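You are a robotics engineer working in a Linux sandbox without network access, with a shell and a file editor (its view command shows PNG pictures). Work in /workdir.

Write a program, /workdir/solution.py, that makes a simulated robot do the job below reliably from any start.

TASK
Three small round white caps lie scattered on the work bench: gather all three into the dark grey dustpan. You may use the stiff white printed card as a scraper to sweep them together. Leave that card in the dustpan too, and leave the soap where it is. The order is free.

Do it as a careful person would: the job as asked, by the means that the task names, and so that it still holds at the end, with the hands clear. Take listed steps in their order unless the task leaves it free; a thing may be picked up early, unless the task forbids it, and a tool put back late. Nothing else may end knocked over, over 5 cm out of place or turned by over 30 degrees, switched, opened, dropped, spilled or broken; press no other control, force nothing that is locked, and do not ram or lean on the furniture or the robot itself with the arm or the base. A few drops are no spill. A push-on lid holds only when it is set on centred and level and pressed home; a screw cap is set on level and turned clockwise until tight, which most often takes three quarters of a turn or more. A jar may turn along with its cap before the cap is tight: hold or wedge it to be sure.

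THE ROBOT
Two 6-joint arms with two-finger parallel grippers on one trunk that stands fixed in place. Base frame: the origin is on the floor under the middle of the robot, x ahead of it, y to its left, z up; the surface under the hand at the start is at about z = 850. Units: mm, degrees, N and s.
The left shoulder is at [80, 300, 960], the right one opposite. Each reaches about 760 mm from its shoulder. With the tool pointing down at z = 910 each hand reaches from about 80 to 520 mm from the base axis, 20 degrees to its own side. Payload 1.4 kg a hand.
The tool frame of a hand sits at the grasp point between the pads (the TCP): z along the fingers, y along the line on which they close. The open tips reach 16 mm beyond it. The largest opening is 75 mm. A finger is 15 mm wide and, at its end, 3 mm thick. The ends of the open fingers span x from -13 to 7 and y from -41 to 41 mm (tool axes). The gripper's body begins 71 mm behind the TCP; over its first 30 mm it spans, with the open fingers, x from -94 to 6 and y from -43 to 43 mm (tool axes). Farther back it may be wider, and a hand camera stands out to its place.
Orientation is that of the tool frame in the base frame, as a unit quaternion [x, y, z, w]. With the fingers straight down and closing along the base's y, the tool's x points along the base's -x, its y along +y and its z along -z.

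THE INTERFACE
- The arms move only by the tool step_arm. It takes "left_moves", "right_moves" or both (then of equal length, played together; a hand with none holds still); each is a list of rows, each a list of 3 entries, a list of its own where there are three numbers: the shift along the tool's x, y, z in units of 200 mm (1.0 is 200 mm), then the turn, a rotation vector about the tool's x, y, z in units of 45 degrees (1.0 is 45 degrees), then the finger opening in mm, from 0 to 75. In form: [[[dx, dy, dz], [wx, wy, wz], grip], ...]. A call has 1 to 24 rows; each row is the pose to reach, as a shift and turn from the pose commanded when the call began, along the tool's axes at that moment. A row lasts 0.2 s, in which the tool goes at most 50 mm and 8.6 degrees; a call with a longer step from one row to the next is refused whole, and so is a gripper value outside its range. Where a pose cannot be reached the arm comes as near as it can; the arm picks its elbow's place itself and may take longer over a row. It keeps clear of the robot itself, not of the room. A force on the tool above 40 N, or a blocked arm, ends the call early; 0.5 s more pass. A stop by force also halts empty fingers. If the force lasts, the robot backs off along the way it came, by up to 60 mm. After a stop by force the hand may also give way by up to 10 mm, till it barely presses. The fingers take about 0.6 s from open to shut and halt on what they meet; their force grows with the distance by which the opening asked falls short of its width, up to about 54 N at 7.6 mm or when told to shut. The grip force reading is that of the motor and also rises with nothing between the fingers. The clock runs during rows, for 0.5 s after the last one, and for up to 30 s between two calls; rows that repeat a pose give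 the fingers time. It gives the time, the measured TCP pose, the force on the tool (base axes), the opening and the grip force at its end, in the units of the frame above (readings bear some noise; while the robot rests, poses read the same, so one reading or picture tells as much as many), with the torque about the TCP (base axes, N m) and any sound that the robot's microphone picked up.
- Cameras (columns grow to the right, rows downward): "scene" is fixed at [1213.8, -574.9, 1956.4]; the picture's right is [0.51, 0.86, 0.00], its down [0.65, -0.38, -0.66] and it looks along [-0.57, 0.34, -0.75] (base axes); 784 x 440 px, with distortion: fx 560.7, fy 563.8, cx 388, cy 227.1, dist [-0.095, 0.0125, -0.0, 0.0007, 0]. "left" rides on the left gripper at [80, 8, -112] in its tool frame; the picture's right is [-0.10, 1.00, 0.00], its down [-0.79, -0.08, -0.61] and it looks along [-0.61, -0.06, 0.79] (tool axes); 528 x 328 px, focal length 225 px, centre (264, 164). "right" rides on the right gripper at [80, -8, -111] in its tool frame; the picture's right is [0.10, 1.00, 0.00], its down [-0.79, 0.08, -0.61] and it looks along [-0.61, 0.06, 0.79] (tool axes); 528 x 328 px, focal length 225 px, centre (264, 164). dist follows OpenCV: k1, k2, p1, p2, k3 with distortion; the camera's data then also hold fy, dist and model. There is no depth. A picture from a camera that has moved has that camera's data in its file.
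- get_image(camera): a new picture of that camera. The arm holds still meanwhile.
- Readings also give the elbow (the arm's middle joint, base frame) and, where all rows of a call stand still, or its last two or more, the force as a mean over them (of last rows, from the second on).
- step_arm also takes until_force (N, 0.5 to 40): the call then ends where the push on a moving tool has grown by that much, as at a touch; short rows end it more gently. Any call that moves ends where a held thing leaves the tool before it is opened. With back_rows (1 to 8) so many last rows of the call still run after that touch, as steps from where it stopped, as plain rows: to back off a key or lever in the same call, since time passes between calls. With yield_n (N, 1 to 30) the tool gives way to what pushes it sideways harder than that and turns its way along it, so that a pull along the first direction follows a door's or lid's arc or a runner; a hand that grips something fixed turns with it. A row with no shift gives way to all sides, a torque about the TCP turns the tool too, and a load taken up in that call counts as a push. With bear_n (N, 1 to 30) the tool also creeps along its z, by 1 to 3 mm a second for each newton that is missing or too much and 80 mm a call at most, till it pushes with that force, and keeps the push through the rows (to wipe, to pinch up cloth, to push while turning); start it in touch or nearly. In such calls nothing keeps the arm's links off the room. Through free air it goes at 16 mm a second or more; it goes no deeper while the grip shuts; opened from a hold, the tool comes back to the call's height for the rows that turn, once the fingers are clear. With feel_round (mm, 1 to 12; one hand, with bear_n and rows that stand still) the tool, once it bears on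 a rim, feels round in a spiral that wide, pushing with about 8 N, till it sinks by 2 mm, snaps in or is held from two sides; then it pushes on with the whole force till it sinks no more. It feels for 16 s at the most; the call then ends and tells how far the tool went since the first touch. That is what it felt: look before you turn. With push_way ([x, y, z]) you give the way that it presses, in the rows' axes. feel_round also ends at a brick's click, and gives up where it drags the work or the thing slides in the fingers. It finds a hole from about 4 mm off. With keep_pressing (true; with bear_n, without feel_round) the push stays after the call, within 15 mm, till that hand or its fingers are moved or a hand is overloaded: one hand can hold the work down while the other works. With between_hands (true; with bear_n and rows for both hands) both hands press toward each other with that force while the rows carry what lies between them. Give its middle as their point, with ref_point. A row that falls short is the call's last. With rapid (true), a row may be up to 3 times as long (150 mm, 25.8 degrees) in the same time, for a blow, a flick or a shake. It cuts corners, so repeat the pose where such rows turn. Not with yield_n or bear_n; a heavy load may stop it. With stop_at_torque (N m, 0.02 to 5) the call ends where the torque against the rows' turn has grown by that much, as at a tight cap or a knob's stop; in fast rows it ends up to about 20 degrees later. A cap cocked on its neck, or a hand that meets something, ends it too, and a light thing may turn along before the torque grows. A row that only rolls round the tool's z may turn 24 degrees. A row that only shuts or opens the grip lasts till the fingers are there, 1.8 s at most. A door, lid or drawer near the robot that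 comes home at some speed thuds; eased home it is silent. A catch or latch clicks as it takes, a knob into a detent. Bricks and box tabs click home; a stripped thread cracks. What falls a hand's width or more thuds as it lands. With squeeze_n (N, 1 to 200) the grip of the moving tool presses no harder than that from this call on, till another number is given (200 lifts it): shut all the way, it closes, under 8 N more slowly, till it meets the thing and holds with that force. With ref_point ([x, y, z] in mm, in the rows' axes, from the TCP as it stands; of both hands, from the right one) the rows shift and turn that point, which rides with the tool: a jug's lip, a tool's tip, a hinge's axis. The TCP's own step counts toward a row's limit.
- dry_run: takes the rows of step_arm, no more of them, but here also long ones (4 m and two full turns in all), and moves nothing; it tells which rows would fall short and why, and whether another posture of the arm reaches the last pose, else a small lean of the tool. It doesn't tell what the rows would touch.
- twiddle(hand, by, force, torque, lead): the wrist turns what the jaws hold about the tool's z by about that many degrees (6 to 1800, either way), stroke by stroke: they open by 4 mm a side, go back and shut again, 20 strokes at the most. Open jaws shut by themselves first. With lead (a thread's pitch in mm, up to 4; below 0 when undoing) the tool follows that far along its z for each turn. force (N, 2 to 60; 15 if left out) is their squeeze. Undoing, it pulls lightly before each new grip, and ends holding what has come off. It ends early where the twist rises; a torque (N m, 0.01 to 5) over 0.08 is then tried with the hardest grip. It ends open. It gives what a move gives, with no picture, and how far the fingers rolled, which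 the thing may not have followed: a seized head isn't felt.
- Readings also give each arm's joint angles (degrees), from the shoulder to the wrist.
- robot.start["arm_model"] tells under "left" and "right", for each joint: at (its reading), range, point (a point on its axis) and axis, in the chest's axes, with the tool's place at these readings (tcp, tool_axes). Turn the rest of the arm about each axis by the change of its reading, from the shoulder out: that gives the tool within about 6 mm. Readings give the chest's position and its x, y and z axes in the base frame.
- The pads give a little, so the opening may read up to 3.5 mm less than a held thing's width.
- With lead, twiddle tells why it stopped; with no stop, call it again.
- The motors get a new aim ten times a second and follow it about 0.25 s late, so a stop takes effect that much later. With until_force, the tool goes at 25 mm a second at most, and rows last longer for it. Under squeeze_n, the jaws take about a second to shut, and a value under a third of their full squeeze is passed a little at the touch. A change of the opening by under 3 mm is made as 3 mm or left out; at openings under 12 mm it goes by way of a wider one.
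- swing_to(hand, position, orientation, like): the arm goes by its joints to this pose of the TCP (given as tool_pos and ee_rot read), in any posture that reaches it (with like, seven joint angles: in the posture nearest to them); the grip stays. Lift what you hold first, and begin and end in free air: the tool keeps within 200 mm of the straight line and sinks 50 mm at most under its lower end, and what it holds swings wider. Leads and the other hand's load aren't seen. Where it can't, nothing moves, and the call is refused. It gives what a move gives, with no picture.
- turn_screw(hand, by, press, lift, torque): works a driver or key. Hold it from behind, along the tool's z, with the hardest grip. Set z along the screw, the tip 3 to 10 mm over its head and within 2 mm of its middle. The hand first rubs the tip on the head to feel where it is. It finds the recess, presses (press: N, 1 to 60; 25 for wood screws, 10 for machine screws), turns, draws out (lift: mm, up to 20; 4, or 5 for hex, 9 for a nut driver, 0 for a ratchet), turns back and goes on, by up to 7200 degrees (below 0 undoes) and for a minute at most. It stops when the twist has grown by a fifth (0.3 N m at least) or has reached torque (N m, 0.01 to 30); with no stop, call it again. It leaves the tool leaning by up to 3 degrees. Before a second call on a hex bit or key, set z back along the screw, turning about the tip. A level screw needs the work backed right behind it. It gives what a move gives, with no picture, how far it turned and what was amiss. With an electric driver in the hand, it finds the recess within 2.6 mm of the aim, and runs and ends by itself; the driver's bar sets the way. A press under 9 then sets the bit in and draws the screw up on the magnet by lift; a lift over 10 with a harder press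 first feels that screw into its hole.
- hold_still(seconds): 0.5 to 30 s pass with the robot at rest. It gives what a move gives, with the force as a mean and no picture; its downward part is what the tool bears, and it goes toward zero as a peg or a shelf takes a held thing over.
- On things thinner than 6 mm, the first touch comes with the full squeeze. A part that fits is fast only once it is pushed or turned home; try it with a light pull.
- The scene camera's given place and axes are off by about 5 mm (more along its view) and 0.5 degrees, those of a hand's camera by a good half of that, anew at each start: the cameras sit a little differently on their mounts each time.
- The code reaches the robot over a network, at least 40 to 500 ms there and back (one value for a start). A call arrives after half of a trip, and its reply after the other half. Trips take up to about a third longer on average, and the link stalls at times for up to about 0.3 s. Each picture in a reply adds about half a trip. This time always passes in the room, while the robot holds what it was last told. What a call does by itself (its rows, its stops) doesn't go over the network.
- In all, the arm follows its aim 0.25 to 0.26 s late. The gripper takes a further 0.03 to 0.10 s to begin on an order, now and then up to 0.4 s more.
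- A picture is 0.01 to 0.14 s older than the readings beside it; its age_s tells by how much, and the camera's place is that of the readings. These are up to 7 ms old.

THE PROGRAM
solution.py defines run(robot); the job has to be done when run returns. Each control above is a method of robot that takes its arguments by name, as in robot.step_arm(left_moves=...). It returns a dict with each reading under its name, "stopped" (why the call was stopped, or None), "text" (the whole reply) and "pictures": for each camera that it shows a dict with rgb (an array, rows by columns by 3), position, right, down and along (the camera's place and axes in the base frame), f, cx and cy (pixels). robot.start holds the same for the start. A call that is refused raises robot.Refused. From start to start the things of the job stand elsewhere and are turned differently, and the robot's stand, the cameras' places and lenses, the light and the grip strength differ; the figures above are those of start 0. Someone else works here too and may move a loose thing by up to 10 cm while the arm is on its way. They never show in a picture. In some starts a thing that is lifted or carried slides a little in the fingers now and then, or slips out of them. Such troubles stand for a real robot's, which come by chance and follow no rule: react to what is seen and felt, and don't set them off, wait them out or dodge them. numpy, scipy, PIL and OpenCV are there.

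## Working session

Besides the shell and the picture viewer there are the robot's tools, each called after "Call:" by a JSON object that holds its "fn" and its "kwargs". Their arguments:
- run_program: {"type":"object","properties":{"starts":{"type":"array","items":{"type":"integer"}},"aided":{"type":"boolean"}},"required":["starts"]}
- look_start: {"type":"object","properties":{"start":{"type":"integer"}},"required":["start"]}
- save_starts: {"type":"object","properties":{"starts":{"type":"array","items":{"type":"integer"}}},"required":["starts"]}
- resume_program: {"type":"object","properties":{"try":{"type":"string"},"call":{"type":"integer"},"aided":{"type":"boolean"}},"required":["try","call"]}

Start 0 reads:
time_s: 0.0
left_tool_pos: [398.3, 300.4, 894.6]
left_ee_rot: [0.004, 1.0, 0.003, 0.001]
left_ft_force: [-0.3, -0.3, -0.6]
left_torque: [-0.01, -0.01, 0.0]
left_gripper_width: 75.0
left_gripper_force: 0.0
left_joint angles: [0.1, 26.4, 0.0, 91.5, 62.0, 90.4, -0.3]
left_elbow: [197.1, 299.9, 1195.9]
right_tool_pos: [398.6, -298.4, 884.5]
right_ee_rot: [-0.004, 1.0, 0.002, 0.002]
right_ft_force: [-0.6, 0.4, 0.3]
right_torque: [-0.01, -0.03, -0.01]
right_gripper_width: 75.0
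right_gripper_force: 0.1
right_joint angles: [0.2, 26.8, 0.0, 93.2, 59.7, 89.8, -0.3]
right_elbow: [199.2, -299.0, 1196.0]
chest position: [0.0, 0.1, 959.9]
chest axes: [[1.0, 0.0, 0.0], [0.0, 1.0, 0.0], [0.0, 0.0, 1.0]]
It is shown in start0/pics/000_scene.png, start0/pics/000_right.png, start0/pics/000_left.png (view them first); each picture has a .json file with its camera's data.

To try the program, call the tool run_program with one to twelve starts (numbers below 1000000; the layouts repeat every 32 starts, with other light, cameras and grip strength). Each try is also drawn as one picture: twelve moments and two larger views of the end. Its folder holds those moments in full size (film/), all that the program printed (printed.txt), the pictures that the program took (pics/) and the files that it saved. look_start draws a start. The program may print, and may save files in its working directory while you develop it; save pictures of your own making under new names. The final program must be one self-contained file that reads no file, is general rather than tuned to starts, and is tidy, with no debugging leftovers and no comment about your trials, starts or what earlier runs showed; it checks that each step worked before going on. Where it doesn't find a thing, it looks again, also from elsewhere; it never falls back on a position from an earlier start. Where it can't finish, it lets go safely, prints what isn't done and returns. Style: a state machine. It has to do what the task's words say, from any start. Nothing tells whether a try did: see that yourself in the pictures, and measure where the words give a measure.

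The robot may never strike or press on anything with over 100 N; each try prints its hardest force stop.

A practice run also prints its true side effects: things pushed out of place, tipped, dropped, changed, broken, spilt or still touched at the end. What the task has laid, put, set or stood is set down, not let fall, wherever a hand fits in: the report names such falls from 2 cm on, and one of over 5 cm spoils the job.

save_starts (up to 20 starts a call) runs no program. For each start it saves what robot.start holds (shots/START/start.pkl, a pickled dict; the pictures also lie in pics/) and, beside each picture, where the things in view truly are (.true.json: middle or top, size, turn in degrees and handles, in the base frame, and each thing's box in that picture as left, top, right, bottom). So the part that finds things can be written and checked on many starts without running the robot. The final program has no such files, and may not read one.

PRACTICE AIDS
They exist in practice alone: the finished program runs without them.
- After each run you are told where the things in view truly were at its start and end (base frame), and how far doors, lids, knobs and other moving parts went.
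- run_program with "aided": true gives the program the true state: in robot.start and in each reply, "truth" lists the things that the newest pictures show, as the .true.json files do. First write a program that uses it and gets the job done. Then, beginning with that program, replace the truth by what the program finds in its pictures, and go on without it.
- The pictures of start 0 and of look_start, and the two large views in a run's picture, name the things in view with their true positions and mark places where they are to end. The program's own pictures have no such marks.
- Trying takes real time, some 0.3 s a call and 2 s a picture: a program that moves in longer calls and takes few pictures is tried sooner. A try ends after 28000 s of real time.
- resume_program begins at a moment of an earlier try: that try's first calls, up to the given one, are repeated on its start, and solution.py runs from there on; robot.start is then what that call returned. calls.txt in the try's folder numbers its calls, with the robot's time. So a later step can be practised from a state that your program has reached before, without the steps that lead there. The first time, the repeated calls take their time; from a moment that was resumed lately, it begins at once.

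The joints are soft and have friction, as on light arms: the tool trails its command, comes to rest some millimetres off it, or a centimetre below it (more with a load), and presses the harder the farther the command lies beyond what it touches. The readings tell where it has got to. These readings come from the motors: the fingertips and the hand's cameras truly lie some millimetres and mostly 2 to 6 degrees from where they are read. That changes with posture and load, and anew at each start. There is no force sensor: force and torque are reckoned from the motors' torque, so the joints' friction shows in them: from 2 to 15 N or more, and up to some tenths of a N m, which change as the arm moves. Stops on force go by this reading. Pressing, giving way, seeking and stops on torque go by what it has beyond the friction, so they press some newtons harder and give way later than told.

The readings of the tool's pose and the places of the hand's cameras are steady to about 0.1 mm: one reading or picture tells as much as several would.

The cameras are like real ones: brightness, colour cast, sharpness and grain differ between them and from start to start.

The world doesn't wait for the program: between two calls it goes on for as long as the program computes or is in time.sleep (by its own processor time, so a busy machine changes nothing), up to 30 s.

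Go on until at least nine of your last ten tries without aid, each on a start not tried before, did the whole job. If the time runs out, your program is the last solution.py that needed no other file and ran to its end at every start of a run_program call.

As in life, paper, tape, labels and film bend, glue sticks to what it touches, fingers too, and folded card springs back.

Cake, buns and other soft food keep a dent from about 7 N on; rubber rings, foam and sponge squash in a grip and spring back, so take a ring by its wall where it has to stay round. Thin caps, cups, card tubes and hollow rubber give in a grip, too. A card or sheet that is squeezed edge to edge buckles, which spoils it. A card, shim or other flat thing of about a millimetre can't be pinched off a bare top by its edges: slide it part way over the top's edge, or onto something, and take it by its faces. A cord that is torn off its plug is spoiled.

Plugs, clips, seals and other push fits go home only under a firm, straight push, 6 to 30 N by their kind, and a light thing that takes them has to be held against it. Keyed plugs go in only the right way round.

```bash
cd /workdir; ls -laR . | head -50; cat start0/pics/*.json; nproc; python3 -V
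```

```text
.:
total 16
drwxr-xr-x  4 agent agent 4096 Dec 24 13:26 .
drwxr-xr-x 22 root  root  4096 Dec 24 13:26 ..
drwxr-xr-x  2 agent agent 4096 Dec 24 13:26 pics
drwxr-xr-x  3 agent agent 4096 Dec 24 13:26 start0

./pics:
total 8
drwxr-xr-x 2 agent agent 4096 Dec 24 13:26 .
drwxr-xr-x 4 agent agent 4096 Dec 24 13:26 ..

./start0:
total 12
drwxr-xr-x 3 agent agent 4096 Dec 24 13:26 .
drwxr-xr-x 4 agent agent 4096 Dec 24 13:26 ..
drwxr-xr-x 2 agent agent 4096 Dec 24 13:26 pics

./start0/pics:
total 968
drwxr-xr-x 2 agent agent   4096 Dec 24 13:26 .
drwxr-xr-x 3 agent agent   4096 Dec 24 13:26 ..
-rw-r--r-- 1 agent agent    196 Jan  1  1970 000_left.json
-rw-r--r-- 1 agent agent 235190 Jan  1  1970 000_left.png
-rw-r--r-- 1 agent agent    196 Jan  1  1970 000_right.json
-rw-r--r-- 1 agent agent 262844 Jan  1  1970 000_right.png
-rw-r--r-- 1 agent agent    271 Jan  1  1970 000_scene.json
-rw-r--r-- 1 agent agent 466895 Jan  1  1970 000_scene.png
{"position": [317.9, 308.8, 1005.7], "right": [0.1048, 0.9945, 0.0087], "down": [0.785, -0.0881, 0.6132], "along": [0.6106, -0.0574, -0.7899], "f": 224.8, "cx": 264.0, "cy": 164.0, "age_s": 0.096}{"position": [317.6, -307.3, 995.5], "right": [-0.1068, 0.9943, 0.0046], "down": [0.7822, 0.0811, 0.6178], "along": [0.6138, 0.0695, -0.7864], "f": 224.8, "cx": 264.0, "cy": 164.0, "age_s": 0.068}{"position": [1213.8, -574.9, 1956.4], "right": [0.5121, 0.859, 0.0], "down": [0.6456, -0.3849, -0.6596], "along": [-0.5666, 0.3378, -0.7516], "f": 560.7, "cx": 388.0, "cy": 227.1, "fy": 563.8, "dist": [-0.095, 0.0125, -0.0, 0.0007, 0], "model": "radial", "age_s": 0.087}2
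Python 3.13.15
```

View /workdir/start0/pics/000_scene.png

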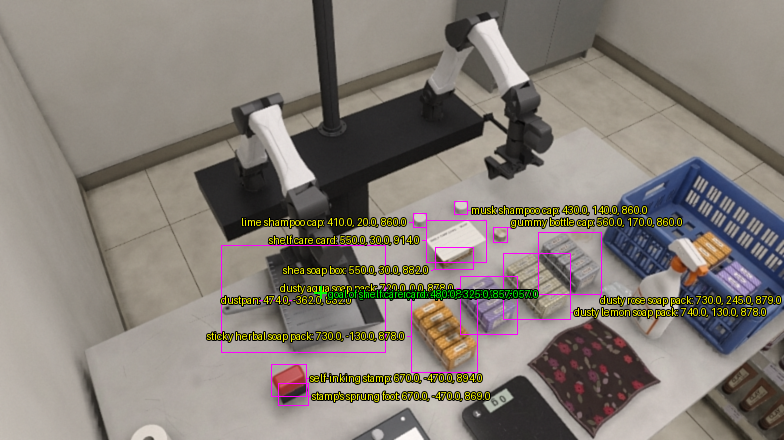

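View /workdir/start0/pics/000_right.png

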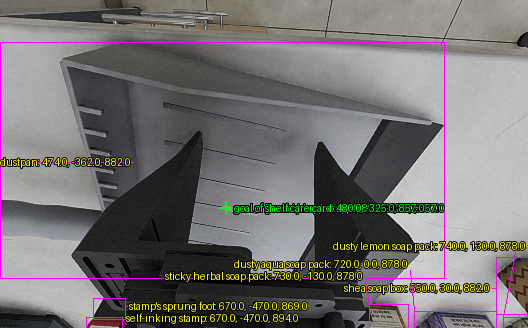

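View /workdir/start0/pics/000_left.png

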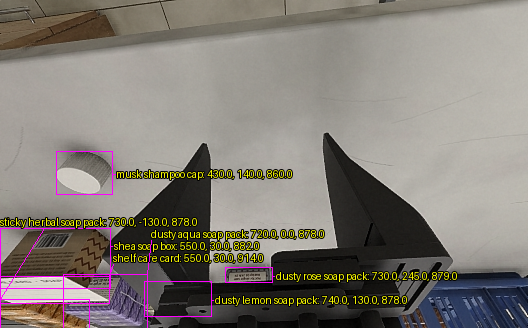

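Call:
{"fn": "save_starts", "kwargs": {"starts": [0,1,2,3,4,5,6,7,8,9,10,11,12,13,14,15]}}

```text
shots/0: start.pkl, pics/000_scene.true.json, pics/000_right.true.json, pics/000_left.true.json
shots/1: start.pkl, pics/000_scene.true.json, pics/000_right.true.json, pics/000_left.true.json
shots/2: start.pkl, pics/000_scene.true.json, pics/000_right.true.json, pics/000_left.true.json
shots/3: start.pkl, pics/000_scene.true.json, pics/000_right.true.json, pics/000_left.true.json
shots/4: start.pkl, pics/000_scene.true.json, pics/000_right.true.json, pics/000_left.true.json
shots/5: start.pkl, pics/000_scene.true.json, pics/000_right.true.json, pics/000_left.true.json
shots/6: start.pkl, pics/000_scene.true.json, pics/000_right.true.json, pics/000_left.true.json
shots/7: start.pkl, pics/000_scene.true.json, pics/000_right.true.json, pics/000_left.true.json
shots/8: start.pkl, pics/000_scene.true.json, pics/000_right.true.json, pics/000_left.true.json
shots/9: start.pkl, pics/000_scene.true.json, pics/000_right.true.json, pics/000_left.true.json
shots/10: start.pkl, pics/000_scene.true.json, pics/000_right.true.json, pics/000_left.true.json
shots/11: start.pkl, pics/000_scene.true.json, pics/000_right.true.json, pics/000_left.true.json
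shots/12: start.pkl, pics/000_scene.true.json, pics/000_right.true.json, pics/000_left.true.json
shots/13: start.pkl, pics/000_scene.true.json, pics/000_right.true.json, pics/000_left.true.json
shots/14: start.pkl, pics/000_scene.true.json, pics/000_right.true.json, pics/000_left.true.json
shots/15: start.pkl, pics/000_scene.true.json, pics/000_right.true.json, pics/000_left.true.json
```

```bash
cd /workdir; ls -R shots/0; cat shots/0/pics/000_scene.true.json; echo; python3 -c "
import pickle
d=pickle.load(open('shots/0/start.pkl','rb'))
for k,v in d.items():
    if k=='pictures':
        for c,p in v.items(): print(c,{a:(b.shape if hasattr(b,'shape') else b) for a,b in p.items()})
    else: print(k,':',v)
"; pip list 2>/dev/null
```

```text
shots/0:
pics
start.pkl

shots/0/pics:
000_left.json
000_left.png
000_left.true.json
000_right.json
000_right.png
000_right.true.json
000_scene.json
000_scene.png
000_scene.true.json
{"time_s": 0.0, "things": [{"name": "lime shampoo cap", "centre": [410.0, 20.0, 860.0], "size": [33.0, 33.0, 20.0], "yaw": 90.0, "tilt": 0, "foot_top_z": [850.0, 870.0], "box": [413, 213, 426, 227]}, {"name": "dustpan", "centre": [474.0, -362.0, 882.0], "size": [343.0, 245.0, 64.0], "yaw": 80.0, "tilt": 0, "foot_top_z": [850.0, 914.0], "handles": [[452.0, -479.0, 899.0]], "box": [221, 245, 385, 352]}, {"name": "gummy bottle cap", "centre": [560.0, 170.0, 860.0], "size": [33.0, 33.0, 20.0], "yaw": 90.0, "tilt": 0, "foot_top_z": [850.0, 870.0], "box": [493, 227, 507, 242]}, {"name": "musk shampoo cap", "centre": [430.0, 140.0, 860.0], "size": [33.0, 33.0, 20.0], "yaw": 90.0, "tilt": 0, "foot_top_z": [850.0, 870.0], "box": [454, 201, 467, 214]}, {"name": "shelf care card", "centre": [550.0, 30.0, 914.0], "size": [127.0, 76.0, 0.0], "yaw": 90.0, "tilt": 0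, "foot_top_z": [914.0, 914.0], "box": [426, 220, 486, 262]}, {"name": "shea soap box", "centre": [550.0, 30.0, 882.0], "size": [90.0, 37.0, 64.0], "yaw": 90.0, "tilt": 0, "foot_top_z": [850.0, 914.0], "box": [435, 247, 473, 269]}, {"name": "self-inking stamp", "centre": [670.0, -470.0, 894.0], "size": [64.0, 36.0, 64.0], "yaw": -90.0, "tilt": 0, "foot_top_z": [862.0, 926.0], "box": [271, 364, 306, 396]}, {"name": "stamp's sprung foot", "centre": [670.0, -470.0, 869.0], "moves": "slides", "axis": [0.0, 0.0, 1.0], "now": -0.0, "shut_open": [0.0, 12.0], "box": [278, 383, 308, 405]}, {"name": "dusty rose soap pack", "centre": [730.0, 245.0, 879.0], "size": [72.0, 132.0, 59.0], "yaw": 90.0, "tilt": 0, "foot_top_z": [850.0, 909.0], "box": [538, 232, 601, 294]}, {"name": "sticky herbal soap pack", "centre": [730.0, -130.0, 878.0], "size": [76.0, 145.0, 56.0], "yaw": 90.0, "tilt": 0, "foot_top_z": [850.0, 906.0], "box": [411, 297, 477, 372]}, {"name": "dusty lemon soap pack", "centre": [740.0, 130.0, 878.0], "size": [81.0, 138.0, 56.0], "yaw": 90.0, "tilt": 0, "foot_top_z": [850.0, 906.0], "box": [503, 253, 570, 319]}, {"name": "dusty aqua soap pack", "centre": [720.0, 0.0, 878.0], "size": [81.0, 102.0, 56.0], "yaw": 90.0, "tilt": 0, "foot_top_z": [850.0, 906.0], "box": [460, 276, 517, 334]}]}
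stopped : None
text : time_s: 0.0
left_tool_pos: [398.3, 300.4, 894.6]
left_ee_rot: [0.004, 1.0, 0.003, 0.001]
left_ft_force: [-0.3, -0.3, -0.6]
left_torque: [-0.01, -0.01, 0.0]
left_gripper_width: 75.0
left_gripper_force: 0.0
left_joint angles: [0.1, 26.4, 0.0, 91.5, 62.0, 90.4, -0.3]
left_elbow: [197.1, 299.9, 1195.9]
right_tool_pos: [398.6, -298.4, 884.5]
right_ee_rot: [-0.004, 1.0, 0.002, 0.002]
right_ft_force: [-0.6, 0.4, 0.3]
right_torque: [-0.01, -0.03, -0.01]
right_gripper_width: 75.0
right_gripper_force: 0.1
right_joint angles: [0.2, 26.8, 0.0, 93.2, 59.7, 89.8, -0.3]
right_elbow: [199.2, -299.0, 1196.0]
chest position: [0.0, 0.1, 959.9]
chest axes: [[1.0, 0.0, 0.0], [0.0, 1.0, 0.0], [0.0, 0.0, 1.0]]
time_s : 0.0
left_tool_pos : [398.3, 300.4, 894.6]
left_ee_rot : [0.004, 1.0, 0.003, 0.001]
left_ft_force : [-0.3, -0.3, -0.6]
left_torque : [-0.01, -0.01, 0.0]
left_gripper_width : 75.0
left_gripper_force : 0.0
left_joint angles : [0.1, 26.4, 0.0, 91.5, 62.0, 90.4, -0.3]
left_elbow : [197.1, 299.9, 1195.9]
right_tool_pos : [398.6, -298.4, 884.5]
right_ee_rot : [-0.004, 1.0, 0.002, 0.002]
right_ft_force : [-0.6, 0.4, 0.3]
right_torque : [-0.01, -0.03, -0.01]
right_gripper_width : 75.0
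right_gripper_force : 0.1
right_joint angles : [0.2, 26.8, 0.0, 93.2, 59.7, 89.8, -0.3]
right_elbow : [199.2, -299.0, 1196.0]
chest position : [0.0, 0.1, 959.9]
chest axes : [[1.0, 0.0, 0.0], [0.0, 1.0, 0.0], [0.0, 0.0, 1.0]]
scene {'position': (3,), 'right': (3,), 'down': (3,), 'along': (3,), 'f': 560.7, 'cx': 388.0, 'cy': 227.1, 'fy': 563.8, 'dist': (5,), 'model': 'radial', 'age_s': 0.087, 'rgb': (440, 784, 3)}
right {'position': (3,), 'right': (3,), 'down': (3,), 'along': (3,), 'f': 224.8, 'cx': 264.0, 'cy': 164.0, 'age_s': 0.068, 'rgb': (328, 528, 3)}
left {'position': (3,), 'right': (3,), 'down': (3,), 'along': (3,), 'f': 224.8, 'cx': 264.0, 'cy': 164.0, 'age_s': 0.096, 'rgb': (328, 528, 3)}
arm_model : {'left': {'at': [0.13, 26.39, 0.0, 91.49, 62.03, 90.4, -0.29], 'range': [[-148.0, 173.0], [-88.0, 118.0], [0.0, 0.0], [2.0, 175.0], [-88.0, 88.0], [2.0, 178.0], [-118.0, 118.0]], 'point': [[60.0, 300.0, -40.9], [80.0, 299.9, 0.0], [80.0, 299.9, 0.0], [197.3, 299.7, 236.5], [442.0, 299.1, 174.9], [481.6, 299.0, 101.0], [442.1, 299.3, 65.7]], 'axis': [[0.0, 0.0, -1.0], [0.0024, 1.0, 0.0], [0.0, 0.0, 0.0], [0.0024, 1.0, 0.0], [0.0024, 1.0, 0.0], [1.0, -0.0024, 0.0016], [-0.0016, -0.007, 1.0]], 'slides': [False, False, False, False, False, False, False], 'tcp': [398.4, 300.6, -65.4], 'tool_axes': [[-1.0, 0.0073, -0.0016], [0.0073, 0.9999, 0.0071], [0.0016, 0.007, -1.0]]}, 'right': {'at': [0.2, 26.76, 0.0, 93.23, 59.68, 89.77, -0.31], 'range': [[-148.0, 173.0], [-88.0, 118.0], [0.0, 0.0], [2.0, 175.0], [-88.0, 88.0], [2.0, 178.0], [-118.0, 118.0]], 'point': [[60.0, -300.0, -40.9], [80.0, -299.9, 0.0], [80.0, -299.9, 0.0], [198.9, -299.5, 235.7], [441.1, -298.7, 165.2], [481.0, -298.5, 91.5], [441.7, -298.5, 55.9]], 'axis': [[0.0, 0.0, 1.0], [-0.0035, 1.0, 0.0], [0.0, 0.0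, 0.0], [-0.0035, 1.0, 0.0], [-0.0035, 1.0, 0.0], [-1.0, -0.0035, -0.0058], [0.0058, 0.004, -1.0]], 'slides': [False, False, False, False, False, False, False], 'tcp': [398.5, -298.4, -75.3], 'tool_axes': [[-0.9999, -0.0089, -0.0058], [-0.0089, 1.0, 0.0039], [0.0058, 0.004, -1.0]]}}
```

```bash
cd /workdir; python3 -c "
import json
for s in range(16):
    t=json.load(open(f'shots/{s}/pics/000_scene.true.json'))['things']
    c=json.load(open(f'shots/{s}/pics/000_scene.json'))
    import pickle
    d=pickle.load(open(f'shots/{s}/start.pkl','rb'))
    print('---',s,c['position'],c['along'],c['f'],d['left_tool_pos'],d['right_tool_pos'],d['chest position'])
    for o in t:
        if 'size' in o: print('   ',o['name'],o['centre'],o['size'],o['yaw'],o['tilt'],o['foot_top_z'],o.get('handles',''))
" | head -150
python3 -c "
from PIL import Image
W=Image.new('RGB',(784*2,440*4))
for k in range(2):
  for s in range(8):
    W.paste(Image.open(f'shots/{s+8*k}/pics/000_scene.png'),(784*(s%2),440*(s//2)))
  W.save(f'm{k}.png')
"
```

```text
--- 0 [1213.8, -574.9, 1956.4] [-0.5666, 0.3378, -0.7516] 560.7 [398.3, 300.4, 894.6] [398.6, -298.4, 884.5] [0.0, 0.1, 959.9]
    lime shampoo cap [410.0, 20.0, 860.0] [33.0, 33.0, 20.0] 90.0 0 [850.0, 870.0] 
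    dustpan [474.0, -362.0, 882.0] [343.0, 245.0, 64.0] 80.0 0 [850.0, 914.0] [[452.0, -479.0, 899.0]]
    gummy bottle cap [560.0, 170.0, 860.0] [33.0, 33.0, 20.0] 90.0 0 [850.0, 870.0] 
    musk shampoo cap [430.0, 140.0, 860.0] [33.0, 33.0, 20.0] 90.0 0 [850.0, 870.0] 
    shelf care card [550.0, 30.0, 914.0] [127.0, 76.0, 0.0] 90.0 0 [914.0, 914.0] 
    shea soap box [550.0, 30.0, 882.0] [90.0, 37.0, 64.0] 90.0 0 [850.0, 914.0] 
    self-inking stamp [670.0, -470.0, 894.0] [64.0, 36.0, 64.0] -90.0 0 [862.0, 926.0] 
    dusty rose soap pack [730.0, 245.0, 879.0] [72.0, 132.0, 59.0] 90.0 0 [850.0, 909.0] 
    sticky herbal soap pack [730.0, -130.0, 878.0] [76.0, 145.0, 56.0] 90.0 0 [850.0, 906.0] 
    dusty lemon soap pack [740.0, 130.0, 878.0] [81.0, 138.0, 56.0] 90.0 0 [850.0, 906.0] 
    dusty aqua soap pack [720.0, 0.0, 878.0] [81.0, 102.0, 56.0] 90.0 0 [850.0, 906.0] 
--- 1 [1087.1, 71.2, 1602.0] [-0.715, -0.1662, -0.679] 560.7 [399.1, 301.0, 886.5] [397.6, -299.6, 884.7] [-0.1, -0.2, 959.9]
    lime shampoo cap [410.0, 70.0, 860.0] [33.0, 33.0, 20.0] 90.0 0 [850.0, 870.0] 
    dustpan [482.0, -209.0, 882.0] [343.0, 245.0, 64.0] -80.0 0 [850.0, 914.0] [[462.0, -92.0, 899.0]]
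    gummy bottle cap [560.0, 220.0, 860.0] [33.0, 33.0, 20.0] 90.0 0 [850.0, 870.0] 
    musk shampoo cap [430.0, 190.0, 860.0] [33.0, 33.0, 20.0] 90.0 0 [850.0, 870.0] 
    shelf care card [550.0, 80.0, 914.0] [127.0, 76.0, 0.0] 90.0 0 [914.0, 914.0] 
    shea soap box [550.0, 80.0, 882.0] [90.0, 37.0, 64.0] 90.0 0 [850.0, 914.0] 
    self-inking stamp [670.0, -420.0, 894.0] [64.0, 36.0, 64.0] -90.0 0 [862.0, 926.0] 
    dusty rose soap pack [730.0, 295.0, 879.0] [72.0, 132.0, 59.0] 90.0 0 [850.0, 909.0] 
    dusty lemon soap pack [740.0, 180.0, 878.0] [81.0, 138.0, 56.0] 90.0 0 [850.0, 906.0] 
    sticky herbal soap pack [730.0, -80.0, 878.0] [76.0, 145.0, 56.0] 90.0 0 [850.0, 906.0] 
    dusty aqua soap pack [720.0, 50.0, 878.0] [81.0, 102.0, 56.0] 90.0 0 [850.0, 906.0] 
--- 2 [1183.8, -47.3, 1994.1] [-0.6216, -0.0066, -0.7833] 560.7 [396.6, 299.9, 885.1] [396.4, -299.1, 884.0] [-0.1, -0.1, 960.1]
    lime shampoo cap [410.0, 70.0, 860.0] [33.0, 33.0, 20.0] 90.0 0 [850.0, 870.0] 
    dustpan [486.0, -182.0, 882.0] [343.0, 245.0, 64.0] 82.0 0 [850.0, 914.0] [[470.0, -300.0, 899.0]]
    gummy bottle cap [560.0, 220.0, 860.0] [33.0, 33.0, 20.0] 90.0 0 [850.0, 870.0] 
    musk shampoo cap [430.0, 190.0, 860.0] [33.0, 33.0, 20.0] 90.0 0 [850.0, 870.0] 
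    shelf care card [550.0, 80.0, 914.0] [127.0, 76.0, 0.0] 90.0 0 [914.0, 914.0] 
    shea soap box [550.0, 80.0, 882.0] [90.0, 37.0, 64.0] 90.0 0 [850.0, 914.0] 
    self-inking stamp [670.0, -420.0, 894.0] [64.0, 36.0, 64.0] -90.0 0 [862.0, 926.0] 
    dusty rose soap pack [730.0, 295.0, 879.0] [72.0, 132.0, 59.0] 90.0 0 [850.0, 909.0] 
    dusty lemon soap pack [740.0, 180.0, 878.0] [81.0, 138.0, 56.0] 90.0 0 [850.0, 906.0] 
    sticky herbal soap pack [730.0, -80.0, 878.0] [76.0, 145.0, 56.0] 90.0 0 [850.0, 906.0] 
    dusty aqua soap pack [720.0, 50.0, 878.0] [81.0, 102.0, 56.0] 90.0 0 [850.0, 906.0] 
--- 3 [246.1, -602.2, 1734.7] [0.2194, 0.5953, -0.773] 517.0 [394.1, 299.6, 890.7] [306.8, -299.9, 884.6] [0.1, 0.1, 960.0]
    lime shampoo cap [410.0, 70.0, 860.0] [33.0, 33.0, 20.0] 90.0 0 [850.0, 870.0] 
    dustpan [481.0, -204.0, 882.0] [343.0, 245.0, 64.0] 77.0 0 [850.0, 914.0] [[453.0, -320.0, 899.0]]
    gummy bottle cap [560.0, 220.0, 860.0] [33.0, 33.0, 20.0] 90.0 0 [850.0, 870.0] 
    musk shampoo cap [430.0, 190.0, 860.0] [33.0, 33.0, 20.0] 90.0 0 [850.0, 870.0] 
    shelf care card [550.0, 80.0, 914.0] [127.0, 76.0, 0.0] 90.0 0 [914.0, 914.0] 
    shea soap box [550.0, 80.0, 882.0] [90.0, 37.0, 64.0] 90.0 0 [850.0, 914.0] 
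    dusty rose soap pack [730.0, 295.0, 879.0] [72.0, 132.0, 59.0] 90.0 0 [850.0, 909.0] 
    dusty lemon soap pack [740.0, 180.0, 878.0] [81.0, 138.0, 56.0] 90.0 0 [850.0, 906.0] 
    self-inking stamp [670.0, -420.0, 894.0] [64.0, 36.0, 64.0] -90.0 0 [862.0, 926.0] 
    dusty aqua soap pack [720.0, 50.0, 878.0] [81.0, 102.0, 56.0] 90.0 0 [850.0, 906.0] 
--- 4 [1057.0, -256.4, 1618.1] [-0.7144, 0.1481, -0.6838] 560.7 [396.5, 300.7, 884.8] [387.5, -221.9, 884.5] [0.0, 0.1, 960.0]
    lime shampoo cap [360.0, 20.0, 860.0] [33.0, 33.0, 20.0] 90.0 0 [850.0, 870.0] 
    dustpan [424.0, -285.0, 882.0] [343.0, 245.0, 64.0] 77.0 0 [850.0, 914.0] [[396.0, -401.0, 899.0]]
    gummy bottle cap [510.0, 170.0, 860.0] [33.0, 33.0, 20.0] 90.0 0 [850.0, 870.0] 
    musk shampoo cap [380.0, 140.0, 860.0] [33.0, 33.0, 20.0] 90.0 0 [850.0, 870.0] 
    shelf care card [500.0, 30.0, 914.0] [127.0, 76.0, 0.0] 90.0 0 [914.0, 914.0] 
    shea soap box [500.0, 30.0, 882.0] [90.0, 37.0, 64.0] 90.0 0 [850.0, 914.0] 
    dusty rose soap pack [680.0, 245.0, 879.0] [72.0, 132.0, 59.0] 90.0 0 [850.0, 909.0] 
    sticky herbal soap pack [680.0, -130.0, 878.0] [76.0, 145.0, 56.0] 90.0 0 [850.0, 906.0] 
    self-inking stamp [620.0, -470.0, 894.0] [64.0, 36.0, 64.0] -90.0 0 [862.0, 926.0] 
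    dusty lemon soap pack [690.0, 130.0, 878.0] [81.0, 138.0, 56.0] 90.0 0 [850.0, 906.0] 
    dusty aqua soap pack [670.0, 0.0, 878.0] [81.0, 102.0, 56.0] 90.0 0 [850.0, 906.0] 
--- 5 [1027.2, -118.5, 1613.0] [-0.7297, 0.0358, -0.6829] 560.7 [396.6, 302.5, 884.4] [396.5, -302.7, 883.6] [-0.1, 0.1, 960.0]
    lime shampoo cap [360.0, 20.0, 860.0] [33.0, 33.0, 20.0] 90.0 0 [850.0, 870.0] 
    dustpan [449.0, -227.0, 882.0] [343.0, 245.0, 64.0] -90.0 0 [850.0, 914.0] [[448.0, -109.0, 899.0]]
    gummy bottle cap [510.0, 170.0, 860.0] [33.0, 33.0, 20.0] 90.0 0 [850.0, 870.0] 
    musk shampoo cap [380.0, 140.0, 860.0] [33.0, 33.0, 20.0] 90.0 0 [850.0, 870.0] 
    shelf care card [500.0, 30.0, 914.0] [127.0, 76.0, 0.0] 90.0 0 [914.0, 914.0] 
    self-inking stamp [620.0, -470.0, 894.0] [64.0, 36.0, 64.0] -90.0 0 [862.0, 926.0] 
    dusty rose soap pack [680.0, 245.0, 879.0] [72.0, 132.0, 59.0] 90.0 0 [850.0, 909.0] 
    shea soap box [500.0, 30.0, 882.0] [90.0, 37.0, 64.0] 90.0 0 [850.0, 914.0] 
    sticky herbal soap pack [680.0, -130.0, 878.0] [76.0, 145.0, 56.0] 90.0 0 [850.0, 906.0] 
    dusty lemon soap pack [690.0, 130.0, 878.0] [81.0, 138.0, 56.0] 90.0 0 [850.0, 906.0] 
    dusty aqua soap pack [670.0, 0.0, 878.0] [81.0, 102.0, 56.0] 90.0 0 [850.0, 906.0] 
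--- 6 [1162.0, -495.9, 1549.2] [-0.6844, 0.3673, -0.6298] 504.2 [397.6, 299.5, 885.5] [307.0, -298.0, 884.6] [-0.2, 0.0, 960.2]
    lime shampoo cap [460.0, 70.0, 860.0] [33.0, 33.0, 20.0] 90.0 0 [850.0, 870.0] 
    dustpan [503.0, -374.0, 882.0] [343.0, 245.0, 64.0] 78.0 0 [850.0, 914.0] [[480.0, -490.0, 899.0]]
    gummy bottle cap [610.0, 220.0, 860.0] [33.0, 33.0, 20.0] 90.0 0 [850.0, 870.0] 
    musk shampoo cap [480.0, 190.0, 860.0] [33.0, 33.0, 20.0] 90.0 0 [850.0, 870.0] 
    shelf care card [600.0, 80.0, 914.0] [127.0, 76.0, 0.0] 90.0 0 [914.0, 914.0] 
    shea soap box [600.0, 80.0, 882.0] [90.0, 37.0, 64.0] 90.0 0 [850.0, 914.0] 
    dusty rose soap pack [780.0, 295.0, 879.0] [72.0, 132.0, 59.0] 90.0 0 [850.0, 909.0] 
    dusty lemon soap pack [790.0, 180.0, 878.0] [81.0, 138.0, 56.0] 90.0 0 [850.0, 906.0] 
    self-inking stamp [720.0, -420.0, 894.0] [64.0, 36.0, 64.0] -90.0 0 [862.0, 926.0] 
    dusty aqua soap pack [770.0, 50.0, 878.0] [81.0, 102.0, 56.0] 90.0 0 [850.0, 906.0] 
--- 7 [884.4, -502.8, 1647.5] [-0.4262, 0.4721, -0.7717] 443.7 [393.5, 299.1, 893.0] [397.5, -301.1, 886.0] [0.2, -0.0, 960.0]
    lime shampoo cap [410.0, 20.0, 860.0] [33.0, 33.0, 20.0] 90.0 0 [850.0, 870.0] 
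    dustpan [454.0, -257.0, 882.0] [343.0, 245.0, 64.0] 89.0 0 [850.0, 914.0] [[452.0, -376.0, 899.0]]
    gummy bottle cap [560.0, 170.0, 860.0] [33.0, 33.0, 20.0] 90.0 0 [850.0, 870.0] 
    musk shampoo cap [430.0, 140.0, 860.0] [33.0, 33.0, 20.0] 90.0 0 [850.0, 870.0] 
    shelf care card [550.0, 30.0, 914.0] [127.0, 76.0, 0.0] 90.0 0 [914.0, 914.0] 
    shea soap box [550.0, 30.0, 882.0] [90.0, 37.0, 64.0] 90.0 0 [850.0, 914.0] 
    self-inking stamp [670.0, -470.0, 894.0] [64.0, 36.0, 64.0] -90.0 0 [862.0, 926.0] 
    dusty rose soap pack [730.0, 245.0, 879.0] [72.0, 132.0, 59.0] 90.0 0 [850.0, 909.0] 
    sticky herbal soap pack [730.0, -130.0, 878.0] [76.0, 145.0, 56.0] 90.0 0 [850.0, 906.0] 
    dusty lemon soap pack [740.0, 130.0, 878.0] [81.0, 138.0, 56.0] 90.0 0 [850.0, 906.0] 
    dusty aqua soap pack [720.0, 0.0, 878.0] [81.0, 102.0, 56.0] 90.0 0 [850.0, 906.0] 
--- 8 [964.2, 69.2, 1816.7] [-0.5326, -0.1336, -0.8358] 529.7 [396.4, 297.0, 884.8] [305.8, -302.2, 884.4] [-0.1, -0.0, 959.9]
    lime shampoo cap [460.0, 170.0, 860.0] [33.0, 33.0, 20.0] 90.0 0 [850.0, 870.0] 
    dustpan [508.0, -281.0, 882.0] [343.0, 245.0, 64.0] 73.0 0 [850.0, 914.0] [[474.0, -395.0, 899.0]]
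    gummy bottle cap [610.0, 320.0, 860.0] [33.0, 33.0, 20.0] 90.0 0 [850.0, 870.0] 
    musk shampoo cap [480.0, 290.0, 860.0] [33.0, 33.0, 20.0] 90.0 0 [850.0, 870.0] 
    shelf care card [600.0, 180.0, 914.0] [127.0, 76.0, 0.0] 90.0 0 [914.0, 914.0] 
    shea soap box [600.0, 180.0, 882.0] [90.0, 37.0, 64.0] 90.0 0 [850.0, 914.0] 
    dusty lemon soap pack [790.0, 280.0, 878.0] [81.0, 138.0, 56.0] 90.0 0 [850.0, 906.0] 
    dusty rose soap pack [780.0, 395.0, 879.0] [72.0, 132.0, 59.0] 90.0 0 [850.0, 909.0] 
    dusty aqua soap pack [770.0, 150.0, 878.0] [81.0, 102.0, 56.0] 90.0 0 [850.0, 906.0] 
    self-inking stamp [720.0, -320.0, 894.0] [64.0, 36.0, 64.0] -90.0 0 [862.0, 926.0] 
--- 9 [893.2, 309.8, 1649.9] [-0.5435, -0.4232, -0.725] 533.5 [397.6, 299.4, 885.2] [397.1, -302.6, 884.9] [0.1, 0.1, 960.1]
    lime shampoo cap [360.0, 20.0, 860.0] [33.0, 33.0, 20.0] 90.0 0 [850.0, 870.0] 
    dustpan [431.0, -234.0, 882.0] [343.0, 245.0, 64.0] -95.0 0 [850.0, 914.0] [[443.0, -116.0, 899.0]]
    gummy bottle cap [510.0, 170.0, 860.0] [33.0, 33.0, 20.0] 90.0 0 [850.0, 870.0] 
    musk shampoo cap [380.0, 140.0, 860.0] [33.0, 33.0, 20.0] 90.0 0 [850.0, 870.0] 
    shelf care card [500.0, 30.0, 914.0] [127.0, 76.0, 0.0] 90.0 0 [914.0, 914.0] 
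    self-inking stamp [620.0, -470.0, 894.0] [64.0, 36.0, 64.0] -90.0 0 [862.0, 926.0] 
    dusty rose soap pack [680.0, 245.0, 879.0] [72.0, 132.0, 59.0] 90.0 0 [850.0, 909.0] 
    shea soap box [500.0, 30.0, 882.0] [90.0, 37.0, 64.0] 90.0 0 [850.0, 914.0] 
    sticky herbal soap pack [680.0, -130.0, 878.0] [76.0, 145.0, 56.0] 90.0 0 [850.0, 906.0] 
    dusty lemon soap pack [690.0, 130.0, 878.0] [81.0, 138.0, 56.0] 90.0 0 [850.0, 906.0] 
    dusty aqua soap pack [670.0, 0.0, 878.0] [81.0, 102.0, 56.0] 90.0 0 [850.0, 906.0] 
--- 10 [308.8, -706.4, 1843.7] [0.1144, 0.502, -0.8572] 448.2 [393.4, 299.2, 888.8] [397.8, -300.5, 884.8] [0.1, 0.1, 959.9]
    lime shampoo cap [410.0, -30.0, 860.0] [33.0, 33.0, 20.0] 90.0 0 [850.0, 870.0] 
    dustpan [473.0, -417.0, 882.0] [343.0, 245.0, 64.0] 83.0 0 [850.0, 914.0] [[459.0, -535.0, 899.0]]
    gummy bottle cap [560.0, 120.0, 860.0] [33.0, 33.0, 20.0] 90.0 0 [850.0, 870.0] 
    musk shampoo cap [430.0, 90.0, 860.0] [33.0, 33.0, 20.0] 90.0 0 [850.0, 870.0] 
    shelf care card [550.0, -20.0, 914.0] [127.0, 76.0, 0.0] 90.0 0 [914.0, 914.0] 
    shea soap box [550.0, -20.0, 882.0] [90.0, 37.0, 64.0] 90.0 0 [850.0, 914.0] 
    self-inking stamp [670.0, -520.0, 894.0] [64.0, 36.0, 64.0] -90.0 0 [862.0, 926.0] 
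    dusty rose soap pack [730.0, 195.0, 879.0] [72.0, 132.0, 59.0] 90.0 0 [850.0, 909.0] 
    sticky herbal soap pack [730.0, -180.0, 878.0] [76.0, 145.0, 56.0] 90.0 0 [850.0, 906.0] 
    dusty aqua soap pack [720.0, -50.0, 878.0] [81.0, 102.0, 56.0] 90.0 0 [850.0, 906.0] 
    dusty lemon soap pack [740.0, 80.0, 878.0] [81.0, 138.0, 56.0] 90.0 0 [850.0, 906.0] 
--- 11 [1069.8, 296.0, 1559.5] [-0.6491, -0.4628, -0.6037] 560.7 [393.4, 299.9, 891.9] [397.7, -300.8, 885.7] [0.1, 0.0, 960.1]
    lime shampoo cap [410.0, -30.0, 860.0] [33.0, 33.0, 20.0] 90.0 0 [850.0, 870.0] 
    dustpan [500.0, -358.0, 882.0] [343.0, 245.0, 64.0] 90.0 0 [850.0, 914.0] [[500.0, -477.0, 899.0]]
    gummy bottle cap [560.0, 120.0, 860.0] [33.0, 33.0, 20.0] 90.0 0 [850.0, 870.0] 
    musk shampoo cap [430.0, 90.0, 860.0] [33.0, 33.0, 20.0] 90.0 0 [850.0, 870.0] 
    shelf care card [550.0, -20.0, 914.0] [127.0, 76.0, 0.0] 90.0 0 [914.0, 914.0] 
    shea soap box [550.0, -20.0, 882.0] [90.0, 37.0, 64.0] 90.0 0 [850.0, 914.0] 
    self-inking stamp [670.0, -520.0, 894.0] [64.0, 36.0, 64.0] -90.0 0 [862.0, 926.0] 
    dusty rose soap pack [730.0, 195.0, 879.0] [72.0, 132.0, 59.0] 90.0 0 [850.0, 909.0] 
    sticky herbal soap pack [730.0, -180.0, 878.0] [76.0, 145.0, 56.0] 90.0 0 [850.0, 906.0] 
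    dusty aqua soap pack [720.0, -50.0, 878.0] [81.0, 102.0, 56.0] 90.0 0 [850.0, 906.0] 
    dusty lemon soap pack [740.0, 80.0, 878.0] [81.0, 138.0, 56.0] 90.0 0 [850.0, 906.0] 
--- 12 [1059.6, 314.2, 1538.3] [-0.6533, -0.4581, -0.6028] 543.3 [398.2, 299.2, 887.1] [398.2, -297.3, 885.9] [0.0, 0.2, 960.0]
    lime shampoo cap [410.0, 20.0, 860.0] [33.0, 33.0, 20.0] 90.0 0 [850.0, 870.0] 
    dustpan [500.0, -308.0, 882.0] [343.0, 245.0, 64.0] 90.0 0 [850.0, 914.0] [[500.0, -427.0, 899.0]]
    gummy bottle cap [560.0, 170.0, 860.0] [33.0, 33.0, 20.0] 90.0 0 [850.0, 870.0] 
    musk shampoo cap [430.0, 140.0, 860.0] [33.0, 33.0, 20.0] 90.0 0 [850.0, 870.0] 
    shelf care card [550.0, 30.0, 914.0] [127.0, 76.0, 0.0] 90.0 0 [914.0, 914.0] 
    shea soap box [550.0, 30.0, 882.0] [90.0, 37.0, 64.0] 90.0 0 [850.0, 914.0] 
    self-inking stamp [670.0, -470.0, 894.0] [64.0, 36.0, 64.0] -90.0 0 [862.0, 926.0] 
    dusty rose soap pack [730.0, 245.0, 879.0] [72.0, 132.0, 59.0] 90.0 0 [850.0, 909.0] Exception ignored on flushing sys.stdout:
BrokenPipeError: [Errno 32] Broken pipe
```

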